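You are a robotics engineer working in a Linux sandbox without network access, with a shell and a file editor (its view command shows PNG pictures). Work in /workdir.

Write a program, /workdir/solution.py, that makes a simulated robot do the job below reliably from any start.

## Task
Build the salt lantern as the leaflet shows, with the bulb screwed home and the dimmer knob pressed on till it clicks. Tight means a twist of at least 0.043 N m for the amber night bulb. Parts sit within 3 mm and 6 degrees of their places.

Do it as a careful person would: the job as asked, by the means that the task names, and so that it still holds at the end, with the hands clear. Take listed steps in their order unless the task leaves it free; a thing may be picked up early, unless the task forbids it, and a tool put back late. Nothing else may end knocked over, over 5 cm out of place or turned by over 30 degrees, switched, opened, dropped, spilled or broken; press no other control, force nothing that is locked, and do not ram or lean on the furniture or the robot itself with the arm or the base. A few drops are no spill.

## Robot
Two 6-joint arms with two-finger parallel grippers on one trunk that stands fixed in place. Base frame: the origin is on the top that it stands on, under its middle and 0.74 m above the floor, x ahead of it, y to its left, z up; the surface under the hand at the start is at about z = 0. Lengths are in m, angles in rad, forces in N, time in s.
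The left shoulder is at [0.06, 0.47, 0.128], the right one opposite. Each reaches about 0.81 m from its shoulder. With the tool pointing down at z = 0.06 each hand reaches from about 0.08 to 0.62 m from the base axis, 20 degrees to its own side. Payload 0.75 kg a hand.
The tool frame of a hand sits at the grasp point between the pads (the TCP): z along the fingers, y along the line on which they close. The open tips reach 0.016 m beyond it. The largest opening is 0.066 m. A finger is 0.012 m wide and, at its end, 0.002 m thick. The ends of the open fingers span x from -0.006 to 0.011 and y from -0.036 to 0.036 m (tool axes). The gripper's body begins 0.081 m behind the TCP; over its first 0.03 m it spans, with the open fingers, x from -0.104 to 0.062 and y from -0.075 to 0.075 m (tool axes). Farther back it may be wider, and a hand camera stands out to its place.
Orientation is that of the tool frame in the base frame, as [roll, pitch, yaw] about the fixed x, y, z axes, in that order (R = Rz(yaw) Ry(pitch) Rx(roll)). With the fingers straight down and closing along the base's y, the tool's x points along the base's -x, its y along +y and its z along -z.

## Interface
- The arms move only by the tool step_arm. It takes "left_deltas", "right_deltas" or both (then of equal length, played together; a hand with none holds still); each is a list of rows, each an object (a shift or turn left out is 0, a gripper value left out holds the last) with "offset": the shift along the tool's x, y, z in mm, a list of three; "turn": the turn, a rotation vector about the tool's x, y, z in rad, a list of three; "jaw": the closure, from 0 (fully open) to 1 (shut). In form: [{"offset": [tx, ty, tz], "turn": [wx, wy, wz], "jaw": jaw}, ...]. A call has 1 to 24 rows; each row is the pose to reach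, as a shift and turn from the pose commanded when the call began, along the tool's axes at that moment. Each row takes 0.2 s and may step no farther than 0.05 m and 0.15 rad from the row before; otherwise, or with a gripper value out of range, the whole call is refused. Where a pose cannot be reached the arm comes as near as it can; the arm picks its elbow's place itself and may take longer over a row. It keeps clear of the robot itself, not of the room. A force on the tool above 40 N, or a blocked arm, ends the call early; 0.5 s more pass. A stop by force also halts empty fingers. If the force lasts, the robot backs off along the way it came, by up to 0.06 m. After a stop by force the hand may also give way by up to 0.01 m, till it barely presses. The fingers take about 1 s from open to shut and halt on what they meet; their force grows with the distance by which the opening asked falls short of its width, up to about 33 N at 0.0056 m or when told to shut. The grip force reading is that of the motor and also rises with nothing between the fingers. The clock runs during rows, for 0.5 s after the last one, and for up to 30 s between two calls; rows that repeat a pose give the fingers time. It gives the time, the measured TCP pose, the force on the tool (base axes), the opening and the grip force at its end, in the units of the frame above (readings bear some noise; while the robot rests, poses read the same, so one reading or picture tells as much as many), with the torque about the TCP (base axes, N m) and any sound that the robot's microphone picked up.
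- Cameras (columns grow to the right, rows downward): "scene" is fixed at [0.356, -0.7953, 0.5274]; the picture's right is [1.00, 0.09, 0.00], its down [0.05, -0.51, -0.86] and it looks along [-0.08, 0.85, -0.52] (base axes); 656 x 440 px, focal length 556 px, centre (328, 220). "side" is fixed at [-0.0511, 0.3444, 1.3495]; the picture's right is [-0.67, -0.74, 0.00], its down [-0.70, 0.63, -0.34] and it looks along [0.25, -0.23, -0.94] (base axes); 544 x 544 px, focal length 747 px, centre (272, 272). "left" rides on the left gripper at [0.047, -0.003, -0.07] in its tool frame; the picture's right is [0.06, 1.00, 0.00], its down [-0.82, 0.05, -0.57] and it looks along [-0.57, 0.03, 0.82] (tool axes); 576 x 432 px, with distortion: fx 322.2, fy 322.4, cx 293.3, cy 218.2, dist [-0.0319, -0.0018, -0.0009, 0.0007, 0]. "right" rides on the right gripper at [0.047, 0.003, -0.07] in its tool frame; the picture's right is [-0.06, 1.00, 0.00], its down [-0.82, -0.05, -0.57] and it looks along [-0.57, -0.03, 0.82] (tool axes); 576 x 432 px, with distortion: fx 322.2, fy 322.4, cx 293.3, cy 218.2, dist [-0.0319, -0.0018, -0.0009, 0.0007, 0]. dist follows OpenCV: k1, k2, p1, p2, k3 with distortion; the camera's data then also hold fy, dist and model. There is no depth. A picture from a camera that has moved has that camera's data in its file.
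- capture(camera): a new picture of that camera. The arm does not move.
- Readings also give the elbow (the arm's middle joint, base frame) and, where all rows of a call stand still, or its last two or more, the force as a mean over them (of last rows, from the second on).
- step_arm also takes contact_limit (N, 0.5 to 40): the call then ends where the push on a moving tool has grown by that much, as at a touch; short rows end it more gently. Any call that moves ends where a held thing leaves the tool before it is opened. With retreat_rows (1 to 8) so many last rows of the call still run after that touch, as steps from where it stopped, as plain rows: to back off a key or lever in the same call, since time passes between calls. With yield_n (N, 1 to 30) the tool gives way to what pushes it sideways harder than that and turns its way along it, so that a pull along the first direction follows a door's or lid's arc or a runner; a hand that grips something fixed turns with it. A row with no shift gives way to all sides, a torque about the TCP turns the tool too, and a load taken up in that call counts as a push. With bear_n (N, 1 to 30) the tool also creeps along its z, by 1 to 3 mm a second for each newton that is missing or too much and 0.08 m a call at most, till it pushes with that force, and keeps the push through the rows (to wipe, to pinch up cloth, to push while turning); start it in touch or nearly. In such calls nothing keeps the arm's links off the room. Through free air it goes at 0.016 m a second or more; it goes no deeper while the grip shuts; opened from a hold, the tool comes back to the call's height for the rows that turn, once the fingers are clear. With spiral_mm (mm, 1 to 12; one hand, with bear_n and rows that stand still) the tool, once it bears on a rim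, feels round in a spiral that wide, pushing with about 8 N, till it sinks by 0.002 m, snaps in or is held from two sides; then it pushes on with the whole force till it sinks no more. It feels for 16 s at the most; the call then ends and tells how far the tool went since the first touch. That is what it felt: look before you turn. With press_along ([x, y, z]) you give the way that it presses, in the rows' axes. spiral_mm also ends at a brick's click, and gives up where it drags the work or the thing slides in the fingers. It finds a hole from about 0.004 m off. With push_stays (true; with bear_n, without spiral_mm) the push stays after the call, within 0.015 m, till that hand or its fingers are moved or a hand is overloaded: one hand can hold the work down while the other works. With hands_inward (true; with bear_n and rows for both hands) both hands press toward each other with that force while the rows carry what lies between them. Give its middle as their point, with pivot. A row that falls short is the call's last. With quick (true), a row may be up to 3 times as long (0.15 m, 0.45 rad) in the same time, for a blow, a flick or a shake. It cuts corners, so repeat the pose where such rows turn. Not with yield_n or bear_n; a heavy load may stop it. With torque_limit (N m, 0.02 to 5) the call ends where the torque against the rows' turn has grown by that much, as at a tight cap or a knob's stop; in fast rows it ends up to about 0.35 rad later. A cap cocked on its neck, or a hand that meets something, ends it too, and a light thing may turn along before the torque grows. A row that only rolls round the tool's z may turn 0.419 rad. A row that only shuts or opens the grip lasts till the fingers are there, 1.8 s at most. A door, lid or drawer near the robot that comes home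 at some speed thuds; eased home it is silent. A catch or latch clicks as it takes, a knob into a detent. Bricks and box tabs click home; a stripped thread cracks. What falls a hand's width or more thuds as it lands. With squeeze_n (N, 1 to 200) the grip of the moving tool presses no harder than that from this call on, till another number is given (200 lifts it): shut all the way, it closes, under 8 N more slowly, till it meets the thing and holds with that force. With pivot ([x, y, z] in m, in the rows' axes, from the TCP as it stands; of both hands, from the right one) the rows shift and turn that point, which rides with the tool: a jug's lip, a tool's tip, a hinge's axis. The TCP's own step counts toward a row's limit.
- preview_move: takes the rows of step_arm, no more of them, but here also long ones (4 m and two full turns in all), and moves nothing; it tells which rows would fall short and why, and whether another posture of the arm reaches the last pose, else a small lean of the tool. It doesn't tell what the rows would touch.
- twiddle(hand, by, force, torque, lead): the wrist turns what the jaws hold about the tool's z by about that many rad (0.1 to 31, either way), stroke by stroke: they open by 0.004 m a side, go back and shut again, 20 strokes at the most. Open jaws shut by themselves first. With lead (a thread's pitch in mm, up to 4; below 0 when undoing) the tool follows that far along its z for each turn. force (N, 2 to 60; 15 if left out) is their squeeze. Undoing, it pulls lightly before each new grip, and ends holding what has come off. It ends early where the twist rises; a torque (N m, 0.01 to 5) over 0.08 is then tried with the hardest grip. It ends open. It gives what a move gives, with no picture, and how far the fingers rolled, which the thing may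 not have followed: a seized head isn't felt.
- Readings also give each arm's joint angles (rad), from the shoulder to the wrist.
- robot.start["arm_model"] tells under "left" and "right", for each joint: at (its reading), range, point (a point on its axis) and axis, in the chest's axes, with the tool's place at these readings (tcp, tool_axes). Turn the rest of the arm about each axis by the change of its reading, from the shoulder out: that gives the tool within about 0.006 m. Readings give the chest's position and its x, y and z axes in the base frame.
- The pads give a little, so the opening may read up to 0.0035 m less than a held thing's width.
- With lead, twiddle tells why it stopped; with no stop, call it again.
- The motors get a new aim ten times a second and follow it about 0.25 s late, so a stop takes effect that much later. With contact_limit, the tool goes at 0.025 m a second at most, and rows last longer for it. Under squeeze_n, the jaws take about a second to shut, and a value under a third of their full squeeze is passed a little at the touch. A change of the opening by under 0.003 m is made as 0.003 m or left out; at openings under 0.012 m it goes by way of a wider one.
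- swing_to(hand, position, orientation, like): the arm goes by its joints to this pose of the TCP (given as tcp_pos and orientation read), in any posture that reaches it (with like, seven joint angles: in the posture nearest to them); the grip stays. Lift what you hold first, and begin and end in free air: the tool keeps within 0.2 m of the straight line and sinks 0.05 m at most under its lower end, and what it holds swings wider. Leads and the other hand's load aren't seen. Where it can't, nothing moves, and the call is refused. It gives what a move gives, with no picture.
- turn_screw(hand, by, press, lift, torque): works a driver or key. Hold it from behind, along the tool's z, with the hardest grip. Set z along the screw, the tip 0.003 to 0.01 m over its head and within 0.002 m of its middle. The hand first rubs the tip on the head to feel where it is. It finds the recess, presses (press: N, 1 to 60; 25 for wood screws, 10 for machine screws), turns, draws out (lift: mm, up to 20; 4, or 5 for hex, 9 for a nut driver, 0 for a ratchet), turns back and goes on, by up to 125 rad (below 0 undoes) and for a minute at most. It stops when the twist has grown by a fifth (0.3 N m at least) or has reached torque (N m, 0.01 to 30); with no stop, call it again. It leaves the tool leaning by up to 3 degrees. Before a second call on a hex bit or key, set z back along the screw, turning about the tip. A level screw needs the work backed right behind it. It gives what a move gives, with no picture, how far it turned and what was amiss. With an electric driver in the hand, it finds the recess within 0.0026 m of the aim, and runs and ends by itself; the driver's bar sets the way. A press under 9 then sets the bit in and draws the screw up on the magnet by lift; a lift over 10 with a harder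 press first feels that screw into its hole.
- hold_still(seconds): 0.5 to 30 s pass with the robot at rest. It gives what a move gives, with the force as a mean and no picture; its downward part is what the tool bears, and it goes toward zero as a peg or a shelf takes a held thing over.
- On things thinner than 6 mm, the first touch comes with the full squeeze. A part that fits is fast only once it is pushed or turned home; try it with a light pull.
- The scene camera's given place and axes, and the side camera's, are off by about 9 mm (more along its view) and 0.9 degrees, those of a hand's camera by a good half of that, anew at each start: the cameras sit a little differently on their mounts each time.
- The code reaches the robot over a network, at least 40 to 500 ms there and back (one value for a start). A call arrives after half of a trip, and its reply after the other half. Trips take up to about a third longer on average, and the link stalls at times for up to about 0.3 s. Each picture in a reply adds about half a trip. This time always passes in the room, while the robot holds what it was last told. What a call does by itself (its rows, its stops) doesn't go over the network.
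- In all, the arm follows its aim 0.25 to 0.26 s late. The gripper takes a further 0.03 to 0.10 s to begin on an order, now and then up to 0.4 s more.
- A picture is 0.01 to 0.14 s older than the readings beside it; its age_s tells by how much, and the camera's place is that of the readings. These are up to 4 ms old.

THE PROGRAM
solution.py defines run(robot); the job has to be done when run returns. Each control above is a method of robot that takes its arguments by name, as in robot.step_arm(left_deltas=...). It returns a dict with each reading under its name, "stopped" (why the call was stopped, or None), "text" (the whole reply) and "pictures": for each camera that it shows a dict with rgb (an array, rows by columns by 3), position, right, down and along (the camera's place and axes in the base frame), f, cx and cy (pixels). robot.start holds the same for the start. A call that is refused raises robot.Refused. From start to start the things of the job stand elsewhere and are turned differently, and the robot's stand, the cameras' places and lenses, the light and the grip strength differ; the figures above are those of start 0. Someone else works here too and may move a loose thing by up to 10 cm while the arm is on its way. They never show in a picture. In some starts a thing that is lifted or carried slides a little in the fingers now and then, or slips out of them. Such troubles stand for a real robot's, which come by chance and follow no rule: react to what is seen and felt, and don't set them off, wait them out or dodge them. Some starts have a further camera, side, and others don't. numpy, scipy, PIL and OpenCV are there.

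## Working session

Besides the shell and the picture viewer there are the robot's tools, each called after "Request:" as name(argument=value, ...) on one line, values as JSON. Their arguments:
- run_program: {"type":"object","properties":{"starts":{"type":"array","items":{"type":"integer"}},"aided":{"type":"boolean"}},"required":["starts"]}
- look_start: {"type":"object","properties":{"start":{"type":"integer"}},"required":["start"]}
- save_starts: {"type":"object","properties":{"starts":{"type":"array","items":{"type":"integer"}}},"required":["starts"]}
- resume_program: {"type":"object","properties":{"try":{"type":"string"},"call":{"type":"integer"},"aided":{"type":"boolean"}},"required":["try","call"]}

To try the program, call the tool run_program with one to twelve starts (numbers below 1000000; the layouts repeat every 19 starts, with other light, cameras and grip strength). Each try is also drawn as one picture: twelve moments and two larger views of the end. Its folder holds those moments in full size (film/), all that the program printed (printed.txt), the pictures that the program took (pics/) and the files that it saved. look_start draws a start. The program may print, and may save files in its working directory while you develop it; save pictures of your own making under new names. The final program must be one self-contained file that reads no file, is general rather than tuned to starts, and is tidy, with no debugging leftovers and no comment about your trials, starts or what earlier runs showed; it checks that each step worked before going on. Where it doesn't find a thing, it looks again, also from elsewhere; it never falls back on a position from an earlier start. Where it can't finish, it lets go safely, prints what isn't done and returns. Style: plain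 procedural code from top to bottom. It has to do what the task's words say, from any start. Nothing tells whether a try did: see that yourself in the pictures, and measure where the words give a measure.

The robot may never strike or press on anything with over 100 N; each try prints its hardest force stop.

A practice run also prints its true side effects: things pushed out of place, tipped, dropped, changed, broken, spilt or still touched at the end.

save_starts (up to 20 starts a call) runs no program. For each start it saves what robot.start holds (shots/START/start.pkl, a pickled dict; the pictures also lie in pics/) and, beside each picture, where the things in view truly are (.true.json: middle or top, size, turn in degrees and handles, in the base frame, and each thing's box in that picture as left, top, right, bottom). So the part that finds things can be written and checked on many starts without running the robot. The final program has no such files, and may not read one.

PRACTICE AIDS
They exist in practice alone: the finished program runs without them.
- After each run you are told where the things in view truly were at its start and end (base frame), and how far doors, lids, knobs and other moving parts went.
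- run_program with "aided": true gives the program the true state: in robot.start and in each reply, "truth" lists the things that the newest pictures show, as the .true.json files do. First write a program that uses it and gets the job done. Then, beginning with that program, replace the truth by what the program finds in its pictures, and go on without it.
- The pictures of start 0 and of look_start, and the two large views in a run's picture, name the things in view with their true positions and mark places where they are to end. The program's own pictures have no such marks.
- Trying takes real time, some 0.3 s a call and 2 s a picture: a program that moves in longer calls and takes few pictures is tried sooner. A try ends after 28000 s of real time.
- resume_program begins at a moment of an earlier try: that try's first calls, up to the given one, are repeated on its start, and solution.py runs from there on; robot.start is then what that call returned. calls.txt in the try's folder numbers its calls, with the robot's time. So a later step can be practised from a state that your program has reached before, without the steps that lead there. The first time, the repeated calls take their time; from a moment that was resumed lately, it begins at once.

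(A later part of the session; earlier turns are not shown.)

```bash
cd /workdir && cat src/h_grip.py
```

```text
# ---------------------------------------------------------------- choosing a grip

PAD = np.array([0.002, 0.0, 0.008])
DOWN = np.diag([-1.0, 1.0, -1.0])
WIDTH = {'knob': 0.026, 'reflector': 0.052, 'bulb': 0.026, 'post': 0.026, 'tile': 0.012, 'roof': 0.0515, 'dome': 0.054}
OPENING = {'knob': 0.046, 'reflector': WIDEST, 'bulb': 0.039, 'post': 0.044, 'tile': 0.030, 'roof': 0.063, 'dome': WIDEST}
WAIST = {'knob': 0.011, 'reflector': 0.0105, 'dome': 0.016, 'bulb': 0.026}
DEPTHS = ((0.0, 0.044), (0.4, 0.030), (1.0, 0.018))
ROUND = flat(0.0, 0.0, 0.0, np.arange(24) * 15 * DEG)


def grip(point, bearing, tilt):
    """The tool's pose, in a part's axes, with the pads at the point. With tilt above 0 the camera is uppermost."""
    return pose(point, spun(bearing, 2) @ DOWN @ spun(tilt * DEG, 1)) @ pose(-PAD)


def post_grip(high, k, tilt):
    """The pads lie beside the groove that they would else sink into."""
    return grip((-0.005 * (1 - k % 2), 0.005 * (k % 2), high), k * np.pi / 2, tilt)


def grips_of(kind):
    """Pairs of a cost and a grip with which a part can be built in."""
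    if kind in ('knob', 'reflector', 'dome'):
        return [((t / 25) ** 2, grip((0, 0, WAIST[kind] + abs(t) * 0.02 * MM), 0, t)) for t in range(-40, 41, 10)]
    if kind == 'bulb':
        return [(cost, pose((0, 0, high + PAD[2]), DOWN)) for cost, high in ((0.0, 0.041), (0.8, 0.045))]
    if kind == 'post':
        return [((t / 30) ** 2 + cost, post_grip(POST_HIGH - down, k, t))
                for cost, down in DEPTHS for k in range(4) for t in range(-50, 51, 10)]
    if kind == 'tile':
        return [((t / 30) ** 2 + cost, grip((0, 0, TILE_HIGH - down), side * np.pi / 2, t))
                for cost, down in DEPTHS for side in (-1, 1) for t in range(-40, 41, 10)]
    return [((t / 20) ** 2, turn(z=k * np.pi / 2) @ grip((0, 0.0473, 0.0095), side, t))
            for k in range(4) for side in (0, np.pi) for t in range(-30, 31, 10)]


def any_grips(kind):
    """Pairs of a cost and a grip with which a part can be taken up however it lies, and be handed over."""
    tilts = range(-165, 181, 15)
    if kind in LOOSE:
        heights = ((0.0, WAIST[kind]), (0.6, 0.042))[:1 + (kind == 'bulb')]
        return [(cost + 150 * out, grip((0, 0, high), 0, t) @ shift(z=-out))
                for cost, high in heights for out in (0, 0.0035) for t in tilts]
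    if kind == 'post':
        return [(abs(z - 0.04) * 15, post_grip(z, k, t)) for z in (0.02, 0.04, 0.065, 0.095) for k in range(4) for t in tilts]
    if kind == 'tile':
        return [(0.0, grip((0, 0, TILE_HIGH / 2), side * np.pi / 2, t) @ shift(z=-out))
                for out in (0.01, 0.03) for side in (-1, 1) for t in tilts]
    return [(cost, over @ hold) for cost, hold in grips_of(kind) for over in (np.eye(4), shift(z=ROOF_HIGH) @ turn(x=np.pi))]


def fits_hand(kind, hold):
    """Whether the part keeps clear of the gripper's body and the camera in this grip."""
    solids = np.array([np.r_[s[:3], np.eye(3).ravel(), s[3:]] for s in SHAPES[kind]['solids']])
    return (depth_to(solids, apply(hold, BODY_BALLS[:, :3])) - BODY_BALLS[:, 3]).min() > 0.007


def reach_cost(job, hand, tools, rise):
    """The strain of tool poses together with that of the same poses raised."""
    low, high = joints_to(job, hand, tools), joints_to(job, hand, shift(z=rise) @ tools)
    return strain_of(low) + 0.5 * strain_of(high) + np.where(np.abs(low - high).max(-1) > 0.3 + 8 * rise, np.inf, 0)


def cheapest_clear(job, hand, tools, costs, rise, solids, balls, limit=np.inf):
    """Of these tool poses, the cost and index of the best one that the hand can come down to without touching."""
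    best = (limit, None)
    for i in np.argsort(costs):
        if costs[i] >= best[0]:
            break
        way = np.array([tools[i], shift(z=0.006) @ tools[i], shift(z=rise / 2) @ tools[i], shift(z=rise) @ tools[i],
                        tools[i] @ shift(z=-0.02), tools[i] @ shift(z=-0.04), tools[i] @ shift(z=-0.06)])
        room = clearances(job, hand, joints_to(job, hand, way), solids, balls)
        total = costs[i] + 4 * max(0, 1 - room[1:].min() / 0.009) ** 2
        if room.min() > 0 and total < best[0]:
            best = (total, i)
    return best


def fixed_obstacles(job, hand, name):
    return obstacles(job, hand, [n for n in job['scene'] if n == name or kind_of(chain(job['scene'], n)[-1]) in HANDS])


def spins_of(kind):
    return ROUND if kind in LOOSE else ROUND[:1]


def takes_of(job, name, hand, grips):
    """The costs of the grips that fit, the part's equal turns, and the costs of reaching each grip at each turn."""
    kind, at = kind_of(name), world_of(job['scene'], name)
    spins = spins_of(kind)
    base, holds = (np.array(column) for column in zip(*[g for g in grips if fits_hand(kind, g[1])]))
    tools = at @ spins @ holds[:, None]
    slant = np.abs(tools[..., 2, 1])
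    costs = reach_cost(job, hand, tools, 0.03) + 3 * slant
    return base, holds, spins, np.where((slant < 0.6) & (tools[..., 2, 2] < -0.3), costs, np.inf)


def plan_grip(job, name, seats, rise):
    """The cost, hand and grip that take a part from where it is to one of the seats (poses in the world's axes).
    The grip is in the part's axes."""
    kind, at = kind_of(name), world_of(job['scene'], name)
    best = (np.inf, None, None)
    for hand in HANDS:
        solids, balls = fixed_obstacles(job, hand, name), hand_balls(OPENING[kind])
        base, holds, spins, take_costs = takes_of(job, name, hand, grips_of(kind))
        put_costs = reach_cost(job, hand, seats @ holds[:, None], rise)
        least = base + take_costs.min(1) + put_costs.min(1)
        for g in np.argsort(least):
            if least[g] >= best[0]:
                break
            take, i = cheapest_clear(job, hand, at @ spins @ holds[g], take_costs[g], 0.03, solids, balls)
            if i is not None:
                total, j = cheapest_clear(job, hand, seats @ holds[g], base[g] + take + put_costs[g], rise, solids, balls, best[0])
                if j is not None:
                    best = (total, hand, spins[i] @ holds[g])
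    return best


def final_grips(job, name, hand, seats, rise):
    """Pairs of a cost and a grip with which this hand can bring a part to one of the seats."""
    kind = kind_of(name)
    solids, balls = fixed_obstacles(job, hand, name), hand_balls(OPENING[kind])
    found = []
    for base, hold in grips_of(kind):
        if fits_hand(kind, hold):
            cost, j = cheapest_clear(job, hand, seats @ hold, base + reach_cost(job, hand, seats @ hold, rise), rise, solids, balls)
            if j is not None:
                found.append((cost, hold))
    return sorted(found, key=lambda pair: pair[0])[:30]


def room_between(kind, first, second):
    """How near two hands come when one takes a part, with the second grip, from the other."""
    def swept(hold, gap, backs):
        balls = hand_balls(gap)
        return np.vstack([np.c_[apply(hold @ shift(z=-back), balls[:, :3]), balls[:, 3]] for back in backs])

    gaps = []
    for staying, moving in ((first, second), (second, first)):
        a, b = swept(staying, WIDTH[kind], (0,)), swept(moving, OPENING[kind], (0, 0.012, 0.03, 0.06))
        gaps.append((np.linalg.norm(a[:, None, :3] - b[:, :3], axis=2) - a[:, 3:] - b[:, 3]).min())
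    return min(gaps)


def plan_handover(job, name, giver, first, grips):
    """The cost, the giver's tool pose and the taker's grip (one of these) for passing a part on in the air."""
    kind, taker = kind_of(name), OTHER[giver]
    options = []
    for cost, hold in grips:
        for spin in spins_of(kind)[::2]:
            room = room_between(kind, first, spin @ hold)
            if room > 0.0005:
                options.append((cost + 6 * max(0, 1 - room / 0.009) ** 2, spin @ hold))
    x, y, z, bearing, lean, roll = grid_of((0.21, 0.28, 0.35), (-0.1, 0.0, 0.1), (0.15, 0.21, 0.28), np.arange(-4, 5) * 20 * DEG,
                                           np.arange(0, 101, 20) * DEG, np.arange(12) * 30 * DEG)
    bearing = bearing + np.arctan2(y - SHOULDER[taker][1], x - SHOULDER[taker][0])
    tools = pose(np.c_[x, y, z], spun(bearing, 2) @ spun(np.pi - lean, 1) @ spun(roll, 2))
    costs = 8 * z + lean ** 2 + sum(strain_of(joints_to(job, taker, tools @ shift(z=-back))) for back in (0, 0.06))
    tools, costs = tools[np.argsort(costs)[:6000]], np.sort(costs)[:6000]
    solids = fixed_obstacles(job, giver, name)
    best = (np.inf, None, None)
    for cost, hold in sorted(options, key=lambda pair: pair[0])[:5]:
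        others = tools @ inv(hold) @ first
        totals = cost + costs + sum(strain_of(joints_to(job, giver, others @ shift(z=-back))) for back in (0, 0.06))
        apart = WRIST_TO_TCP * (others[:, 1, 2] - tools[:, 1, 2]) * np.sign(SHOULDER[taker][1])
        totals[apart < 0.12] = np.inf
        for some in np.array_split(np.argsort(totals)[:600], 12):
            if totals[some[0]] >= best[0]:
                break
            for hand, poses, grasp in ((taker, tools, hold), (giver, others, first)):
                balls = np.vstack([hand_balls(OPENING[kind]), part_balls(kind, inv(grasp))])
                totals[some[clearances(job, hand, joints_to(job, hand, poses[some]), solids, balls) < 0.025]] = np.inf
            i = some[np.argmin(totals[some])]
            if totals[i] < best[0]:
                best = (totals[i], others[i], hold)
    return best


def plan_passing(job, name, giver, first, seats, rise):
    """Like plan_handover, toward a grip that suits a seat: at once, or else after handing the part back."""
    kind = kind_of(name)
    cost, tool, hold = plan_handover(job, name, giver, first, final_grips(job, name, OTHER[giver], seats, rise))
    if cost < 7:
        return cost, tool, hold
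    lasts = (final_grips(job, name, giver, seats, rise) or final_grips(job, name, OTHER[giver], seats, rise))[:6]
    grips = [(7 + base, between) for base, between in any_grips(kind) if fits_hand(kind, between) and any(
        between[:3, 2] @ (spin @ last)[:3, 2] > -0.6 and room_between(kind, between, spin @ last) > 0.005
        for _, last in lasts for spin in spins_of(kind)[::6])]
    return min((cost, tool, hold), plan_handover(job, name, giver, first, grips), key=lambda plan: plan[0])


def plan_relay(job, name, seats, rise):
    """The cost, hand and grip for taking a part up so that the other hand can take it over and bring it to a seat."""
    kind, at = kind_of(name), world_of(job['scene'], name)
    best = (np.inf, None, None)
    for hand in HANDS:
        solids, balls = fixed_obstacles(job, hand, name), hand_balls(OPENING[kind])
        base, holds, spins, costs = takes_of(job, name, hand, any_grips(kind))
        tools = at @ spins @ holds[:, None]
        costs = costs + base[:, None] + 2 * (1 + tools[..., 2, 2])
        takes = [(np.inf, None, 0)] * 10
        for g in np.argsort(costs.min(1)):
            takes = sorted(takes + [(*cheapest_clear(job, hand, tools[g], costs[g], 0.03, solids, balls, takes[-1][0]), g)],
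                           key=lambda take: take[0])[:10]
        for cost, i, g in takes:
            if cost + 2 < best[0]:
                total = cost + plan_passing(job, name, hand, spins[i] @ holds[g], seats, rise)[0]
                if total < best[0]:
                    best = (total, hand, spins[i] @ holds[g])
    return best


def plan_seat(job, name, seats, rise):
    """The cost and index of the seat that suits the grip on a held part best; the index is None if none does."""
    hand = job['scene'][name]['parent']
    tools = seats @ inv(job['scene'][name]['at'])
    return cheapest_clear(job, hand, tools, reach_cost(job, hand, tools, rise), rise, fixed_obstacles(job, hand, name),
                          hand_balls(min(WIDEST, job[hand]['gap'] + 0.012)))


def seats_of(kind, k=0):
    """Where a part belongs, in the plinth's axes, in all its equal turns; and the height over that at which it first
    meets what takes it."""
    quarter = turn(z=k * np.pi / 2)
    roof = POST_HIGH - HOLE_DEEP
    return {'knob': (shift(y=SHAFT_AT) @ ROUND, SHAFT_HIGH),
            'reflector': (ROUND, SOCKET_HIGH),
            'bulb': (shift(z=SOCKET_HIGH - 0.012) @ ROUND, 0.012),
            'post': (quarter @ shift(POST_REACH, -POST_REACH, -HOLE_DEEP) @ ROUND[:1], HOLE_DEEP),
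            'tile': (quarter @ shift(0.0562) @ ROUND[::12], roof),
            'roof': (shift(z=roof) @ ROUND[::6], 0.010),
            'dome': (shift(z=roof + ROOF_HIGH - 0.0045) @ ROUND, 0.0045)}[kind]
```

```bash
cd /workdir && cat src/f_see.py
```

```text
# ---------------------------------------------------------------- the hands' cameras

def finger_shape(side):
    """The edges of a finger that its own camera sees; y counts from the pad's face."""
    tip, near, far, inner, outer = MM * np.array([(7.42, 2.21, 16), (7.42, 0, 16), (-2.32, 0, 16), (-26.12, 6.61, -50),
                                                  (14.79, 17.69, -20)]) * (1, side, 1)
    face = unit((1, 0, -1))
    return shape([edge(tip, outer, face, face, 0.1 * MM), edge(near, far, face, face, 0.1 * MM)[6:36:3],
                  edge(far, inner, face, face, 0.1 * MM)])


def fit_mount(shots, given):
    """Finds the camera's place on the hand from the outlines of the fingers in (view, gap) shots."""
    scene = {'mount': frame(given, doubt_of(3, 5.5, 0.4, 0.4))}
    for k, (_, gap) in enumerate(shots):
        scene[f'eye {k}'] = frame(np.eye(4), parent='mount')
        for side in (-1, 1):
            scene[f'finger {k} {side}'] = {**frame(shift(y=side * gap / 2), form=finger_shape(side)), 'only in': f'eye {k}'}
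    views = {f'eye {k}': {**view, 'blind': np.zeros_like(view['blind'])} for k, (view, _) in enumerate(shots)}
    best = (0, given)
    offsets = np.column_stack(grid_of((0, -4, 4), (0, -4, 4), (0, -7, 7))) * MM
    for offset in offsets[np.argsort(np.linalg.norm(offsets, axis=1))]:
        scene['mount']['at'] = given @ pose(offset)
        fit(scene, views, (14, 6, 3))
        support = np.mean([f['support'] for f in scene.values() if f['form'] is not None])
        best = max(best, (support, scene['mount']['at']), key=lambda pair: pair[0])
        if support > 0.85:
            break
    return best


def mask_fingers(view, mount, gap):
    outline = MM * np.array([(-30.4, 7.8, -62), (-2.3, 0, 16), (7.4, 0, 16), (7.4, 2.2, 16), (14.8, 17.7, -20),
                             (17, 19, -21), (17, 75, -21)]) + (0, gap / 2, 0)
    mask = np.zeros_like(view['blind'])
    for side in (-1, 1):
        pixels = project(view, apply(inv(mount), outline * (1, side, 1)))
        beyond = view['centre'][0] + 900 * side
        pixels = np.vstack([pixels, (beyond, pixels[-1, 1]), (beyond, 900), (pixels[0, 0], 900)])
        cv2.fillPoly(mask, [np.rint(pixels).astype(np.int32)], 1)
    view['blind'] = cv2.dilate(mask, np.ones((9, 9), np.uint8))
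    return view


def take_view(job, hand):
    arm = job[hand]
    view = make_view(job['robot'].capture(camera=hand)['pictures'][hand])
    arm['q'] = joints_of(hand, view['given'] @ inv(arm['given mount']))
    arm['view'] = mask_fingers(view, arm['mount'], arm['gap'])
    return view


# ---------------------------------------------------------------- looking

ALONG_PADS = np.array([1, 0, 1, 0, 1, 0])
SLIP_DOUBT = np.array([1.5 * MM, 0.4 * MM, 1.5 * MM, 0.8 * DEG, 2 * DEG, 0.8 * DEG])


def copy_of(scene):
    return {name: dict(f) for name, f in scene.items()}


def evidence(f):
    """How much speaks for a fitted frame: its edge points that found a step, less some of those that did not."""
    return f['count'] * (f['support'] - 0.35)


def locate_hand(job, hand, view):
    """Finds the hand's camera among the known things and corrects the fix by it."""
    age_fix(job, hand)
    place_arms(job)
    eye, doubt = hand + ' eye', tool_doubt(job, hand)
    base = copy_of(job['scene'])
    for name, f in base.items():
        if chain(base, name)[-1] in HANDS or not f.get('landmark'):
            f.update(use=0, doubt=np.zeros(6))
    base[hand]['doubt'] = np.maximum(2 * doubt, doubt_of(3, 3, 1, 1))
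    span = int(2.5 * view['focal'][0] * (doubt[3:5].max() + doubt[:2].max() / 0.25))
    best = None
    for wide in (False, True):
        guesses = [np.eye(4)]
        if wide or span > 8:
            guesses = camera_guesses(base, eye, view, int(np.clip(span, 18, 48)), np.clip(3 * doubt[5], 1.5 * DEG, 7 * DEG),
                                     0.007 * wide)
        for guess in guesses:
            scene = copy_of(base)
            scene[hand]['at'] = world_of(base, eye) @ guess @ inv(base[eye]['at'])
            fit(scene, {eye: view}, (12, 6, 3) if wide or span > 8 else (7, 3))
            if best is None or evidence(scene[eye]) > evidence(best[eye]):
                best = scene
            if best[eye]['support'] > 0.8:
                break
        if best[eye]['support'] > 0.72 or best[eye]['count'] < 40:
            break
    if best[eye]['support'] < 0.58 or best[eye]['count'] < 40:
        return False
    sighting = inv(best['board']['at']) @ best[hand]['at'], best[hand]['spread']
    if correct_fix(job, hand, *sighting):
        return True
    if best[eye]['support'] < 0.75 or best[eye]['count'] < 200:
        return False
    job['spread'][FIX_OF[hand], FIX_OF[hand]] += np.diag(0.3 * ARM_DOUBT) ** 2
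    return correct_fix(job, hand, *sighting)


def is_held(f):
    return f['parent'] in HANDS and f['form'] is not None


def slid(f, at):
    """The nearest to this pose in the hand that a held thing can reach by sliding and swinging along the pads."""
    return pose(PAD) @ nudge(ALONG_PADS * six_of(pose(-PAD) @ at @ inv(f['gripped']) @ pose(PAD))) @ pose(-PAD) @ f['gripped']


def refit(job, views, reaches=(6, 3)):
    """Fits all things to these pictures. A thing that is in sight but not where it was is marked 'missing'.
    A held thing may have slid along the pads; its 'carried' pose also takes up the error of the hand's own."""
    place_arms(job)
    scene = copy_of(job['scene'])
    for hand in HANDS:
        scene[hand]['doubt'] = tool_doubt(job, hand)
    for name, f in job['scene'].items():
        if is_held(f):
            pads, on_pads = f['parent'] + ' pads', pose(-PAD) @ f['gripped']
            doubt = SLIP_DOUBT * np.where(ALONG_PADS, 1, 0.25 if kind_of(name) == 'tile' else 1)
            scene[pads] = {**frame(slid(f, f['at']) @ inv(on_pads), doubt, parent=f['parent']), 'at': f['at'] @ inv(on_pads)}
            scene[name].update(parent=pads, at=on_pads, doubt=np.zeros(6))
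    fit(scene, views, reaches)
    for name, f in job['scene'].items():
        if f['use'] and f['form'] is not None:
            new = scene[name]
            f.update(count=new['count'], support=new['support'], spread=new['spread'])
            if new['count'] < 12:
                continue
            f['missing'] = new['support'] < 0.45
            if (f['doubt'].any() or is_held(f)) and not f['missing']:
                at = inv(world_of(scene, f['parent'])) @ world_of(scene, name)
                f.update(at=at, guess=at, carried=inv(world_of(job['scene'], f['parent'])) @ world_of(scene, name),
                         doubt=np.minimum(f['doubt'], np.maximum(2 * np.sqrt(np.diag(new['spread'])), f['least'])))


def try_poses(job, views, name, poses, doubt, reaches=(10, 5, 3)):
    """Fits one thing from each of these poses (in the world's axes). Gives the fitted frames, best first."""
    base = copy_of(job['scene'])
    for other, f in base.items():
        f.update(use=f['use'] * (name in chain(base, other)), doubt=np.zeros(6))
    parent = base[name]['parent'] if name in base else 'board'
    tries = []
    for at in poses:
        scene = {**copy_of(base), name: frame(inv(world_of(base, parent)) @ at, doubt, SHAPES[kind_of(name)], parent)}
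        fit(scene, views, reaches)
        tries.append(scene[name])
    return sorted(tries, key=evidence, reverse=True)


def likely_poses(job, views, name, poses, count, slack=5):
    """Of many poses near the first, those at which a thing's edges lie best on the edges of the pictures."""
    scene = {n: {**f, 'use': 0} for n, f in job['scene'].items()}
    scene[name] = frame(poses[0], form=SHAPES[kind_of(name)])
    scores = np.zeros(len(poses))
    for eye, view in views.items():
        back = inv(world_of(scene, eye))
        points, tangents = outline_of(scene[name]['form'], apply(inv(back @ poses[0]), np.zeros(3)))
        clear = ~hidden_by(scene[name]['form']['solids'], points, apply(inv(back @ poses[0]), np.zeros(3)), -0.3 * MM)
        points, tangents = (rows[clear][::clear.sum() // 120 + 1] for rows in (points, tangents))
        pixels = project(view, apply(back @ poses, points))
        way = project(view, apply(back @ poses, points + 0.1 * MM * tangents)) - pixels
        scores += edge_score(view, pixels, way[..., ::-1] * (1, -1), slack)
    marks = apply(poses, SHAPES[kind_of(name)]['solids'][0, :3] + SHAPES[kind_of(name)]['solids'][0, 3:6] * np.array([[1], [-1]]))
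    return poses[best_few(scores, marks.reshape(-1, 6), 0.003, count)]


def follow_slip(job, views, name):
    """Finds a held thing anew if it has slid or swung between the pads."""
    f = job['scene'][name]
    place_arms(job)
    at, doubt = world_of(job['scene'], name), doubt_of(2, 2, 1.5, 1.5)
    best = try_poses(job, views, name, [at], doubt, (6, 3))[0]
    if best['support'] > 0.8:
        return
    x, z, swing = grid_of(*[np.r_[0, np.arange(*span)] for span in ((-9, 10, 1.5), (-8, 22, 1.5), (-24, 25, 1.2))])
    slips = pose(np.c_[x, 0 * x, z] * MM + PAD, spun(swing * DEG, 1)) @ pose(-PAD)
    poses = likely_poses(job, views, name, job['scene'][f['parent']]['at'] @ slips @ f['at'], 6)
    found = try_poses(job, views, name, poses, doubt, (6, 3))[0]
    if evidence(found) > evidence(best) + 5 and found['support'] > 0.55:
        f['at'] = slid(f, found['at'])


def look(job, *hands):
    views = {hand + ' eye': take_view(job, hand) for hand in hands}
    for hand in hands:
        job[hand]['located'] = locate_hand(job, hand, views[hand + ' eye'])
    trusted = {hand + ' eye': views[hand + ' eye'] for hand in hands if job[hand]['located'] or hand == hands[0]}
    for name, f in job['scene'].items():
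        if is_held(f):
            follow_slip(job, trusted, name)
    refit(job, trusted)
    return views


def put(job, name, at, doubt, parent='board', least=None, landmark=False):
    """Enters a thing in the scene. Its doubt never sinks under the least, since it may shift between pictures."""
    job['scene'][name] = {**frame(at, doubt, SHAPES[kind_of(name)], parent), 'landmark': landmark, 'missing': False,
                          'least': np.zeros(6) + (doubt if least is None else least), 'count': 0, 'support': 0.0,
                          'carried': at, 'gripped': at}


def share_seen(job, hand, camera, spots):
    """The share of the spots that this hand's camera would see from that pose."""
    view, scene = job[hand]['view'], job['scene']
    seen = apply(inv(camera), spots)
    keep = in_sight(view, project(view, seen), 15) & (seen[:, 2] > 0.03)
    for name, f in scene.items():
        if f['form'] is not None and keep.any() and kind_of(chain(scene, name)[-1]) != hand:
            back = inv(world_of(scene, name))
            keep[keep] = ~hidden_by(f['form']['solids'], apply(back, spots[keep]), apply(back, camera[:3, 3]), -MM)
    return keep.mean()


def go_to_look(job, hand, spots, distances, heights, bearings=None, avoid=()):
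    """Takes the hand to where its camera sees most of the spots. Distances, heights (angles above the level) and
    bearings (of the line of sight) are listed best first; avoid lists camera places that were tried before."""
    spots = np.atleast_2d(spots)
    arm = job[hand]
    around = np.arange(-9, 9) * 20 * DEG
    far, high, bearing, roll = grid_of(distances, heights, around if bearings is None else bearings, around)
    cost = sum(0.25 * np.argmax(values[:, None] == np.array(listed), 1) for values, listed in ((far, distances), (high, heights)))
    axes = spun(bearing, 2) @ spun(np.pi / 2 + high, 1) @ spun(roll, 2)
    cameras = pose(spots.mean(0) - far[:, None] * axes[:, :, 2], axes @ spun(-0.27, 0))
    q = joints_to(job, hand, cameras @ inv(arm['mount']))
    cost = cost + strain_of(q) + 0.12 * np.abs(q - arm['q']).sum(1)
    for place in avoid:
        cost += 3 * (np.linalg.norm(cameras[:, :3, 3] - place, axis=1) < 0.5 * far)
    solids, balls = obstacles(job, hand), np.vstack([hand_balls(arm['gap']), load_balls(job, hand)])
    good = []
    for i in np.argsort(cost)[:500]:
        if not np.isfinite(cost[i]) or (len(good) > 2 and cost[i] > sorted(good)[1][0]):
            break
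        if clearances(job, hand, q[i], solids, balls)[0] > 0.02:
            good.append((cost[i] + 5 * (1 - share_seen(job, hand, cameras[i], spots)), i))
    return any(travel(job, hand, q[i]) for _, i in sorted(good)[:3])


# ---------------------------------------------------------------- finding the board and the plinth

def top_marks(form, highest=1.0, most=150):
    rows = form['edges']
    rows = rows[(rows[:, 8] > 0.9) & (rows[:, 2] <= highest)]
    return rows[::len(rows) // most + 1]


def stock_board(job, at):
    job['fix'][48:] = at[0, 3], at[1, 3], yaw_of(at)
    put(job, 'board', at, 0.0, None, landmark=True)
    for k, place in enumerate(POSTS_AT):
        put(job, f'post {k}', shift(*place, MAT_TOP), doubt_of(1, 0, 0.15, 1.5), least=doubt_of(0.3, 0, 0.1, 0.5), landmark=True)
    for k, place in enumerate(TILES_AT):
        put(job, f'tile {k}', shift(*place, MAT_TOP), doubt_of(1, 0, 0.15, 0.7), least=doubt_of(0.3, 0, 0.1, 0.3), landmark=True)
    put(job, 'roof', shift(*ROOF_AT), doubt_of(1.5, 0, 0, 1), least=doubt_of(0.5, 0, 0, 0.3), landmark=True)


def find_board(job, hand, view):
    eye, tries = hand + ' eye', []
    camera = world_of(job['scene'], eye)
    for at in search(view, camera, top_marks(SHAPES['board'], most=400), 0.0, np.arange(-12, 13, 2) * DEG,
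                     (0.2, 0.48, -0.22, 0.28), 6, 5):
        trial = {**job, 'scene': copy_of(job['scene']), 'fix': job['fix'].copy()}
        del trial['scene']['unknown']
        stock_board(trial, at)
        scene = trial['scene']
        scene[hand]['doubt'] = doubt_of(15, 15, 4, 4)
        uses = {name: f['use'] for name, f in scene.items()}
        for reaches, low_only in (((14, 8), True), ((12, 6, 3), False)):
            for name, f in scene.items():
                f['use'] = uses[name] * (name == 'board' or not low_only)
            fit(scene, {eye: view}, reaches)
        tries.append(scene)
        if scene[eye]['support'] > 0.75 and scene[eye]['count'] > 300:
            break
    scene = max(tries, key=lambda s: evidence(s[eye]))
    if scene[eye]['support'] < 0.6 or scene[eye]['count'] < 200:
        return False
    del job['scene']['unknown']
    stock_board(job, scene['board']['at'])
    correct_fix(job, hand, inv(scene['board']['at']) @ scene[hand]['at'], scene[hand]['spread'])
    place_arms(job)
    return True


def find_plinth(job, hand, view):
    poses = search(view, world_of(job['scene'], hand + ' eye'), top_marks(SHAPES['plinth'], 0.01), MAT_TOP + PLINTH_HIGH,
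                   np.arange(0, 360, 3) * DEG, (0.12, 0.52, -0.25, 0.32), 6)
    views, doubt = {hand + ' eye': view}, doubt_of(6, 0, 0, 4)
    at = job['scene']['board']['at'] @ try_poses(job, views, 'plinth', poses, doubt)[0]['at']
    best, second = try_poses(job, views, 'plinth', [at @ turn(z=k * np.pi / 2) for k in range(4)], doubt, (4, 3))[:2]
    if best['support'] < 0.65 or best['count'] < 110 or evidence(best) < evidence(second) + 15:
        return False
    put(job, 'plinth', best['at'], doubt_of(1.2, 0, 0, 0.6), landmark=True)
    return True


def new_job(robot):
    job = {'robot': robot, 'dice': np.random.default_rng(0), 'fix': np.zeros(51), 'last seen': {}, 'built': {},
           'watched from': {}, 'meant for': 0, 'clicked': False,
           'spread': np.diag(np.r_[ARM_DOUBT, ARM_DOUBT, 0.1, 0.1, 0.2] ** 2),
           'scene': {'room': frame(np.eye(4), form=room_shape(), use=0),
                     'unknown': frame(np.eye(4), use=0, form=shape(solids=[block(0.3, 0, 0.6, 1.0, 0, 0.14),
                                                                           block(0.72, 0, 0.4, 0.9, 0, 0.27)]))}}
    for hand in HANDS:
        view = make_view(robot.start['pictures'][hand])
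        mount = inv(read_tool(robot.start, hand)) @ view['given']
        job[hand] = {'located': False, 'given mount': mount, 'mount': mount, 'view': view}
    take_in(job, robot.start)
    for hand in HANDS:
        job[hand]['seen at'] = job[hand]['q']
        lose_aim(job, hand)
    return job


def park(job, hand):
    side = np.sign(SHOULDER[hand][1])
    goal = joints_of(hand, pose((0.27, 0.42 * side, 0.27), spun(170 * DEG, 1)))
    return np.abs(goal - job[hand]['q']).max() < 0.1 or travel(job, hand, goal)


def on_board(job, *points):
    return apply(job['scene']['board']['at'], np.array(points, float))


def calibrate_camera(job, hand):
    arm, shots = job[hand], []
    for gap in (0.024, WIDEST):
        set_jaw(job, hand, gap)
        shots.append((take_view(job, hand), arm['gap']))
    support, arm['mount'] = fit_mount(shots, arm['given mount'])
    mask_fingers(arm['view'], arm['mount'], arm['gap'])
    place_arms(job)
    return support > 0.75
```

```bash
cd /workdir && cat src/g_find.py src/e_move.py
```

```text
# ---------------------------------------------------------------- finding the loose parts

LOOSE = ('dome', 'reflector', 'bulb', 'knob')
LYING = shift(-0.030, 0, 0.013) @ turn(y=np.pi / 2)
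TABLE = (-0.02, 0.66, -0.58, 0.45)


def loose_marks(name):
    """The outline of a part from above, over the place where it rests."""
    if name == 'bulb':
        side = [(z - 0.030, r) for r, z in BULB_GLASS]
        return pit(side + [(x, -y) for x, y in reversed(side)], 0.013, 3 * MM)
    rings = {'dome': [(0.018, 0.027, 40)], 'knob': [(0.016, 0.0125, 24)],
             'reflector': [(0.012, 0.026, 40), (0.012, 0.022, 20), (0.004, 0.011, 20)]}[name]
    return np.vstack([circle(0, 0, *ring) for ring in rings])


def hue_share(view, camera, name, at):
    """The share of a part's patch in the picture that has its colour: salmon for the dome, else yellow."""
    pixels = project(view, apply(inv(camera) @ at, SHAPES[name]['turned'][0][0]))
    patch = np.zeros_like(view['blind'])
    cv2.fillConvexPoly(patch, cv2.convexHull(np.int32(np.rint(np.clip(pixels, -999, 999)))), 1)
    red, green, blue = np.log(view['image'][(cv2.erode(patch, None) > 0) & (view['blind'] == 0)] + 6).T
    if not len(red):
        return 0.0
    salmon = (red - green > 0.28) & (green - blue < 1.6 * (red - green))
    return np.mean(salmon if name == 'dome' else (green - blue > 0.42) & ~salmon)


def resting(job, name, at):
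    """A pose found for a part, set down on what lies under it, and the doubt about that."""
    scene = job['scene']
    middle = apply(at, (0, 0, 0.030 if name == 'bulb' else 0))
    x, y, _ = apply(inv(scene['board']['at']), middle)
    inside = min(0.140 - abs(x), 0.420 - abs(y))
    level = MAT_TOP if inside > 0 else 0.0
    if 'plinth' in scene:
        x, y, _ = apply(inv(world_of(scene, 'plinth')), middle)
        if abs(x) < 0.082 and abs(y + 0.018) < 0.1:
            level, inside = MAT_TOP + PLINTH_HIGH, 1.0
    astride = -0.030 < inside < 0.008
    if name == 'bulb':
        return (flat(*middle[:2], level, np.arctan2(at[1, 2], at[0, 2])) @ LYING,
                np.array([(3 if astride else 0.7) * MM, 5 * MM, 5 * MM, 15 * DEG, (8 if astride else 2) * DEG, 0]))
    if astride:
        return shift(*middle[:2], 0.004), doubt_of(5, 2, 7, 0)
    return shift(*middle[:2], level), doubt_of(5, 0.5, 1, 0)


def is_taken(job, name, point):
    """Whether another known thing fills this place."""
    scene = job['scene']
    solids = obstacles(job, None, [n for n in scene if n in (name, 'room', 'leaflet') or scene[n].get('missing')])
    return depth_to(solids, point[None])[0] < 0.003


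def spot_part(job, hand, view, name, area=TABLE):
    """Looks for a loose part in a picture; gives its fitted frame or None."""
    eye = hand + ' eye'
    camera, board = world_of(job['scene'], eye), job['scene']['board']['at']
    yaws = np.arange(0, 360, 7.5) * DEG if name == 'bulb' else [0.0]
    found = []
    for place in search(view, camera, loose_marks(name), 0.004, yaws, area, 10, cell=1.5 * MM):
        at, doubt = resting(job, name, place @ LYING if name == 'bulb' else place)
        middle = apply(at, (0, 0, 0.036 if name == 'bulb' else 0.009))
        if hue_share(view, camera, name, at) > 0.3 and not is_taken(job, name, middle):
            f = try_poses(job, {eye: view}, name, [at], doubt, (6, 4, 3))[0]
            f['hue'] = hue_share(view, camera, name, board @ f['at'])
            if f['support'] > 0.68 and f['hue'] > 0.55 and f['count'] > {'knob': 30}.get(name, 45):
                found.append(f)
    return max(found, key=lambda f: f['support'] + 0.5 * f['hue'], default=None)


def note_part(job, name, f):
    put(job, name, f['at'], f['doubt'], least=np.minimum(f['doubt'], doubt_of(2, 1, 3, 0)))


def find_leaflet(job, hand, view):
    """The leaflet leans beyond the mat. Its lower edge and the feet of its sides tell where."""
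    board = job['scene']['board']['at']
    poses = board @ flat(*grid_of(np.arange(0.145, 0.2, 0.004), np.arange(-0.15, 0.15, 0.004), [0.0], np.arange(-4, 5, 1) * DEG))
    rows = SHAPES['leaflet']['edges'][::2]
    seen = inv(world_of(job['scene'], hand + ' eye')) @ poses
    pixels = project(view, apply(seen, rows[:, :3]))
    way = project(view, apply(seen, rows[:, :3] + MM * rows[:, 3:6])) - pixels
    scores = edge_score(view, pixels, way[..., ::-1] * (1, -1), 5)
    picks = best_few(scores, poses[:, :3, 3], 0.02, 4)
    best = try_poses(job, {hand + ' eye': view}, 'leaflet', poses[picks], doubt_of(5, 0, 0, 1.5))[0]
    return best if best['support'] > 0.5 and best['count'] > 40 else None


def patch(x0, x1, y0, y1, z=0.01):
    return np.column_stack(grid_of(np.linspace(x0, x1, 4), np.linspace(y0, y1, 4), [z]))


def is_known(job, name):
    return name in job['scene'] and not job['scene'][name]['missing']


def look_over(job, hand, spots, names, avoid):
    """Looks down on the spots from a new place and enters those of the named things that it finds."""
    if not go_to_look(job, hand, spots, (0.36, 0.31, 0.41), np.array([78, 66, 55]) * DEG, avoid=avoid):
        return
    view = look(job, hand)[hand + ' eye']
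    avoid.append(world_of(job['scene'], hand + ' eye')[:3, 3])
    for name in names:
        if name == 'plinth' and not is_known(job, name):
            find_plinth(job, hand, view)
        elif not is_known(job, name):
            found = spot_part(job, hand, view, name)
            if found:
                note_part(job, name, found)


def find_things(job, names, first=None):
    """Searches the table, beginning round the point first, till the named things are known."""
    board = job['scene']['board']['at']
    patches = [patch(-0.14, 0.12, -0.12, 0.12), patch(-0.24, 0.06, -0.43, -0.17), patch(-0.04, 0.24, -0.45, -0.2),
               patch(-0.29, -0.1, -0.2, 0.1), patch(0.05, 0.22, -0.28, -0.05), patch(-0.29, -0.08, 0.0, 0.3),
               patch(-0.1, 0.2, 0.05, 0.4)]
    patches = [apply(board, p) for p in patches]
    if first is not None:
        patches = [patch(-0.11, 0.11, -0.11, 0.11) + first * (1, 1, 0)] * 2 + patches
    avoid = []
    for spots in patches * 2:
        if all(is_known(job, name) for name in names):
            break
        hand = 'right' if spots[:, 1].mean() < 0.13 else 'left'
        park(job, OTHER[hand])
        look_over(job, hand, spots, names, avoid)
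    return all(is_known(job, name) for name in names)


def learn_arm(job, hand):
    """Looks at the plinth from several sides, first from afar, so as to learn how the arm's readings are off."""
    spots = apply(world_of(job['scene'], 'plinth'), patch(-0.08, 0.08, -0.1, 0.08, 0.0))
    toward = np.arctan2(*(spots.mean(0) - SHOULDER[hand])[1::-1])
    found = 0
    for distances, heights, bearings in (((0.36, 0.32), (70, 60, 50), (0, -20, 20)), ((0.30, 0.34), (50, 60), (40, 20, 60)),
                                         ((0.28, 0.32), (45, 55), (-40, -20, -60)), ((0.26, 0.3), (80, 70, 60), (0, 180, 90, -90)),
                                         ((0.38, 0.34), (55, 45), (20, -20, 0))):
        if found < 3 and go_to_look(job, hand, spots, distances, np.array(heights) * DEG, toward + np.array(bearings) * DEG):
            look(job, hand)
            found += job[hand]['located']
    return found >= 2


def survey(job):
    """Calibrates the cameras and finds the board, the leaflet, the plinth and the loose parts."""
    scene = job['scene']
    for hand in HANDS:
        renew_aim(job, hand)
        if not calibrate_camera(job, hand):
            park(job, hand)
            calibrate_camera(job, hand)
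    park(job, 'left')
    avoid = []
    for y in (-0.1, -0.05, -0.18, 0.0, -0.1):
        if find_board(job, 'right', job['right']['view']):
            break
        go_to_look(job, 'right', patch(0.22, 0.44, y - 0.1, y + 0.1), (0.38, 0.34), np.array([80, 70]) * DEG, avoid=avoid)
        take_view(job, 'right')
        place_arms(job)
        avoid.append(world_of(scene, 'right eye')[:3, 3])
    else:
        return False
    put(job, 'leaflet', shift(0.160), 0.0)
    scene['leaflet'].update(use=0, margin=0.005, form=leaflet_shape(0.33))
    avoid = []
    for _ in range(2):
        go_to_look(job, 'right', on_board(job, *patch(-0.05, 0.24, -0.26, 0.05, 0.03)), (0.38, 0.34), np.array([70, 60]) * DEG,
                   np.arange(-1, 4) * 20 * DEG, avoid)
        view = look(job, 'right')['right eye']
        avoid.append(world_of(scene, 'right eye')[:3, 3])
        found = find_leaflet(job, 'right', view)
        if found:
            scene['leaflet'].update(at=found['at'], form=SHAPES['leaflet'])
            break
    if not find_things(job, ('plinth',) + LOOSE):
        return False
    park(job, 'right')
    return learn_arm(job, 'left') and park(job, 'left') and learn_arm(job, 'right')
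# ---------------------------------------------------------------- moving
# Friction makes each joint rest short of its aim. An arm keeps its 'aim' (what the motors were told) and the 'lags'
# that it has met lately: reading less aim, in one row after going back and in one after going forth.

USUAL_LAGS = np.array([[3.5, 24.0, 14.0, 2.0, 3.0, 2.5], [-3.5, 4.0, -1.0, -2.0, -3.0, -2.5]]) * 1e-3
STIFFNESS = np.array([100.0, 330.0, 250.0, 40.0, 80.0, 40.0])


def read_tool(reply, hand):
    return pose(reply[hand + '_tcp_pos'], Rotation.from_euler('xyz', reply[hand + '_orientation']).as_matrix())


def take_in(job, reply):
    job['reply'] = reply
    job['clicked'] |= ('knob', 0) in job['built'] and 'snap' in reply['text']
    for hand in HANDS:
        job[hand]['q'] = joints_of(hand, read_tool(reply, hand))
        job[hand]['gap'] = reply[hand + '_finger_gap']
    place_arms(job)
    return reply


def lose_aim(job, hand):
    """After a call that ended by itself, the motors' aim is only roughly known."""
    job[hand].update(aim=job[hand]['q'], lags=USUAL_LAGS.copy(), lost=True)


def renew_aim(job, hand):
    """Makes the motors' aim known again, in free air."""
    arm = job[hand]
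    tool = links_of(hand, arm['q'])[2]
    lose_aim(job, hand)
    take_in(job, job['robot'].swing_to(hand=hand, position=tool[:3, 3].tolist(), like=job['reply'][hand + '_joint angles'],
                                       orientation=Rotation.from_matrix(tool[:3, :3]).as_euler('xyz').tolist()))
    arm['lost'] = False


def load_of(job, hand):
    return next((name for name, f in job['scene'].items() if f['parent'] == hand and f['form'] is not None), None)


def check_load(job, hand):
    name = load_of(job, hand)
    if name and job[hand]['gap'] < job['scene'][name]['width'] - 0.007:
        job['last seen'][name] = world_of(job['scene'], name)
        del job['scene'][name]
        raise Setback(f'the {kind_of(name)} slipped out of the fingers')


def send(job, hand, aims, jaw=None, **options):
    """Plays joint aims as rows. Tells whether all of them ran."""
    arm = job[hand]
    for first in range(0, len(aims), 24):
        part = np.array(aims[first:first + 24])
        steps = inv(links_of(hand, arm['aim'])[2]) @ links_of(hand, part)[2]
        rows = [{'offset': (s[:3, 3] / MM).tolist(), 'turn': rotvec(s[:3, :3]).tolist()} for s in steps]
        if jaw is not None:
            rows[0]['jaw'] = float(jaw)
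        reply = take_in(job, job['robot'].step_arm(**{hand + '_deltas': rows}, **options))
        arm['aim'] = part[-1]
        if reply['stopped']:
            lose_aim(job, hand)
        for each in HANDS:
            check_load(job, each)
        if reply['stopped']:
            return False
    return True


def in_steps(hand, start, end, stride):
    """Joint angles from start to end, so close that the tool goes at most stride a step."""
    tools = links_of(hand, np.linspace(start, end, 9))[2]
    moves = np.linalg.norm(np.diff(tools[:, :3, 3], axis=0), axis=1).max()
    turns = np.linalg.norm(rotvec(np.swapaxes(tools[:-1, :3, :3], 1, 2) @ tools[1:, :3, :3]), axis=1).max()
    return np.linspace(start, end, int(8 * max(moves / stride, turns / min(0.115, 5 * stride))) + 2)[1:]


def glide(job, hand, goals, stride=0.03, rest=1, free=True, **options):
    """Goes through these readings, making up for the joints' friction. In free air it learns the lags at the end."""
    arm = job[hand]
    at, aims, way, lag = arm['q'], [arm['aim']], np.zeros(6), arm['q'] - arm['aim']
    for goal in goals:
        moves = np.abs(goal - at) > 0.8e-3
        way = np.where(moves, np.sign(goal - at), way)
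        lag = np.where(moves, np.where(way > 0, arm['lags'][1], arm['lags'][0]), lag)
        steps = in_steps(hand, at, goal, stride) - lag
        aims += list(in_steps(hand, aims[-1], steps[0], 0.045)) + list(steps[1:])
        at = goal
    last = aims.pop()
    if np.abs(last - aims[-1]).max() > 0.02:
        aims += [last + part * (aims[-1] - last) for part in (0.4, 0.12)]
    done = send(job, hand, aims[1:] + [last] * (1 + rest), **options)
    if done and free:
        if np.abs(arm['q'] - arm['aim']).max() > 0.08:
            lose_aim(job, hand)
            return False
        arm['lags'] += 0.55 * (arm['q'] - arm['aim'] - arm['lags']) * np.array([way < 0, way > 0])
    return done


def slide(job, hand, target, stride=0.01, **options):
    """Takes the tool straight to a true pose."""
    start = true_tool(job, hand)
    count = int(np.linalg.norm(target[:3, 3] - start[:3, 3]) / 0.02) + 1
    goals = joints_to(job, hand, np.array([blend(start, target, (k + 1) / count) for k in range(count)]))
    return glide(job, hand, goals, stride, **options)


def slopes_of(measure, q):
    return np.column_stack([(measure(q + 1e-5 * step) - measure(q)) / 1e-5 for step in np.eye(6)])


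def steer(job, hand, target, tip, within=0.3 * MM, tries=5):
    """Swings the hand about its wrist, whose joints move finest, till the tip (a point in the tool's axes) is over
    where the target would put it, and the heading is the target's."""
    def error(q):
        tool = true_tool(job, hand, q)
        return np.r_[(apply(tool, tip) - apply(target, tip))[:2], 0.05 * rotvec(tool[:3, :3] @ target[:3, :3].T)[2]]

    for _ in range(tries):
        q = job[hand]['q']
        if np.linalg.norm(error(q)) < within:
            break
        slopes = slopes_of(error, q) * (0, 0, 0, 1, 1, 1)
        step = slopes.T @ np.linalg.solve(slopes @ slopes.T + 1e-4 * np.eye(3), error(q))
        glide(job, hand, [q - np.clip(step, -0.03, 0.03)])


def bear_down(job, hand, force, tip, rows=5):
    """Adds this much push, straight down at the tip, to what the arm exerts. It keeps the arm from pushing aside."""
    arm = job[hand]
    give = -force * slopes_of(lambda q: apply(true_tool(job, hand, q), tip), arm['q'])[2] / STIFFNESS
    return send(job, hand, [arm['aim'] + give * min(1, (k + 1) / rows) for k in range(rows + 2)])


def set_jaw(job, hand, gap, **options):
    send(job, hand, [job[hand]['aim']] * 2, jaw=np.clip(1 - gap / WIDEST, 0, 1), **options)


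# ---------------------------------------------------------------- keeping clear

def room_shape():
    return shape(solids=[block(0.3, 0, 3, 3, -1, 0), rod(0, 0, 0.05, 0, 0.05), block(-0.06, 0, 0.17, 0.09, 0, 0.6),
                         block(0.04, -0.47, 0.24, 0.21, 0, 0.025), block(0.04, 0.47, 0.24, 0.21, 0, 0.025),
                         block(0.3, 1.13, 3, 1, 0, 2), block(1.2, 0, 1, 3, 0, 2)])


def obstacles(job, hand, without=()):
    """The solids of everything but this arm, what it holds and the things named."""
    scene, rows = job['scene'], []
    for name, f in scene.items():
        if f['form'] is not None and name not in without and kind_of(chain(scene, name)[-1]) != hand:
            T = world_of(scene, name)
            wider = 0.012 if kind_of(name) in HANDS else f.get('margin', 0.0)
            rows += [np.r_[apply(T, s[:3]), T[:3, :3].ravel(), s[3:6] + wider, s[6]] for s in f['form']['solids']]
    return np.array(rows)


def depth_to(solids, points):
    """The distance from each point to the nearest solid."""
    axes = solids[:, 3:12].reshape(-1, 3, 3)
    local = np.abs((points @ axes.transpose(1, 0, 2).reshape(3, -1)).reshape(len(points), -1, 3)
                   - np.einsum('mi,mij->mj', solids[:, :3], axes))
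    out = local - solids[:, 12:15]
    is_round = solids[:, 15] > 0
    out[:, is_round, 0] = np.hypot(local[:, is_round, 0], local[:, is_round, 1]) - solids[is_round, 12]
    out[:, is_round, 1] = -1
    return (np.sqrt((np.maximum(out, 0) ** 2).sum(2)) + np.minimum(out.max(2), 0)).min(1)


def part_balls(kind, at):
    solids = SHAPES[kind]['solids']
    low, high = (solids[:, :3] - solids[:, 3:6]).min(0), (solids[:, :3] + solids[:, 3:6]).max(0)
    points = np.column_stack(grid_of(*[np.linspace(a, b, int((b - a) / 0.03) + 2) for a, b in zip(low, high)]))
    return np.c_[apply(at, points), np.full(len(points), 0.004)]


def load_balls(job, hand):
    """Balls that cover what the hand holds, in the tool's axes."""
    name = load_of(job, hand)
    return part_balls(kind_of(name), job['scene'][name]['at']) if name else np.zeros((0, 4))


def clearances(job, hand, q, solids, balls):
    """For each row of joint angles, how near the arm with these balls on its tool comes to the solids."""
    elbow, wrist, tool = true_links(job['fix'], hand, np.atleast_2d(q))
    crook = SHOULDER[hand] + spun(np.atleast_2d(q)[:, 0], 2) @ spun(np.atleast_2d(q)[:, 1], 1) @ (UPPER_ARM * UP)
    limbs = np.stack([wrist + part * (elbow - wrist) for part in np.linspace(0.15, 1, 6)] + [crook], 1)
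    points = np.concatenate([apply(tool, balls[:, :3]), limbs], 1)
    radii = np.r_[balls[:, 3], np.full(7, 0.045)]
    return (depth_to(solids, points.reshape(-1, 3)).reshape(len(points), -1) - radii).min(1)


def find_route(job, hand, goal):
    """Joint angles to go through that keep clear of everything, or None."""
    start = job[hand]['q']
    solids = obstacles(job, hand)
    balls = np.vstack([hand_balls(job[hand]['gap']), load_balls(job, hand)])
    at_start, at_goal = clearances(job, hand, np.array([start, goal]), solids, balls)

    def is_free(a, b):
        steps = in_steps(hand, a, b, 0.015)
        tcp = links_of(hand, np.vstack([steps, start, goal]))[2][:, :3, 3]
        need = np.minimum(at_start + 0.25 * np.linalg.norm(tcp[:-2] - tcp[-2], axis=1),
                          at_goal + 0.25 * np.linalg.norm(tcp[:-2] - tcp[-1], axis=1))
        need = np.minimum(need - 0.002, 0.025)
        return all((clearances(job, hand, steps[k::4], solids, balls) > need[k::4]).all()
                   for k in range(min(4, len(steps))))

    def raised(q):
        tool = true_tool(job, hand, q)
        inward = unit((SHOULDER[hand] - tool[:3, 3]) * (1, 1, 0))
        ups = [joints_to(job, hand, pose(rise * (UP + part * inward)) @ tool)
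               for rise in (0.03, 0.07, 0.12, 0.18) for part in (0, 0.5, 1.2)]
        return [q] + [up for up in ups if np.isfinite(strain_of(up)) and is_free(q, up)]

    if is_free(start, goal):
        return [goal]
    pairs = [(a, b) for a in raised(start) for b in raised(goal)]
    pairs.sort(key=lambda p: np.abs(p[0] - start).sum() + np.abs(p[1] - goal).sum())
    for a, b in pairs[1:60]:
        if is_free(a, b):
            return [a, b, goal]
    for _ in range(200):
        a, b = pairs[job['dice'].integers(len(pairs))]
        via = (a + b) / 2 + job['dice'].normal((0, -0.3, 0, 0, 0, 0), 0.35)
        if np.isfinite(strain_of(via)) and is_free(a, via) and is_free(via, b):
            return [a, via, b, goal]
    return None


def travel(job, hand, goal, **options):
    """Goes round everything to these readings. Tells whether it got there."""
    for _ in range(2):
        if job[hand]['lost']:
            renew_aim(job, hand)
        route = find_route(job, hand, goal)
        if route is None:
            return False
        job[hand]['lags'] = (job[hand]['lags'] + USUAL_LAGS) / 2
        if glide(job, hand, route, rest=2, **options):
            return True
    return False
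```

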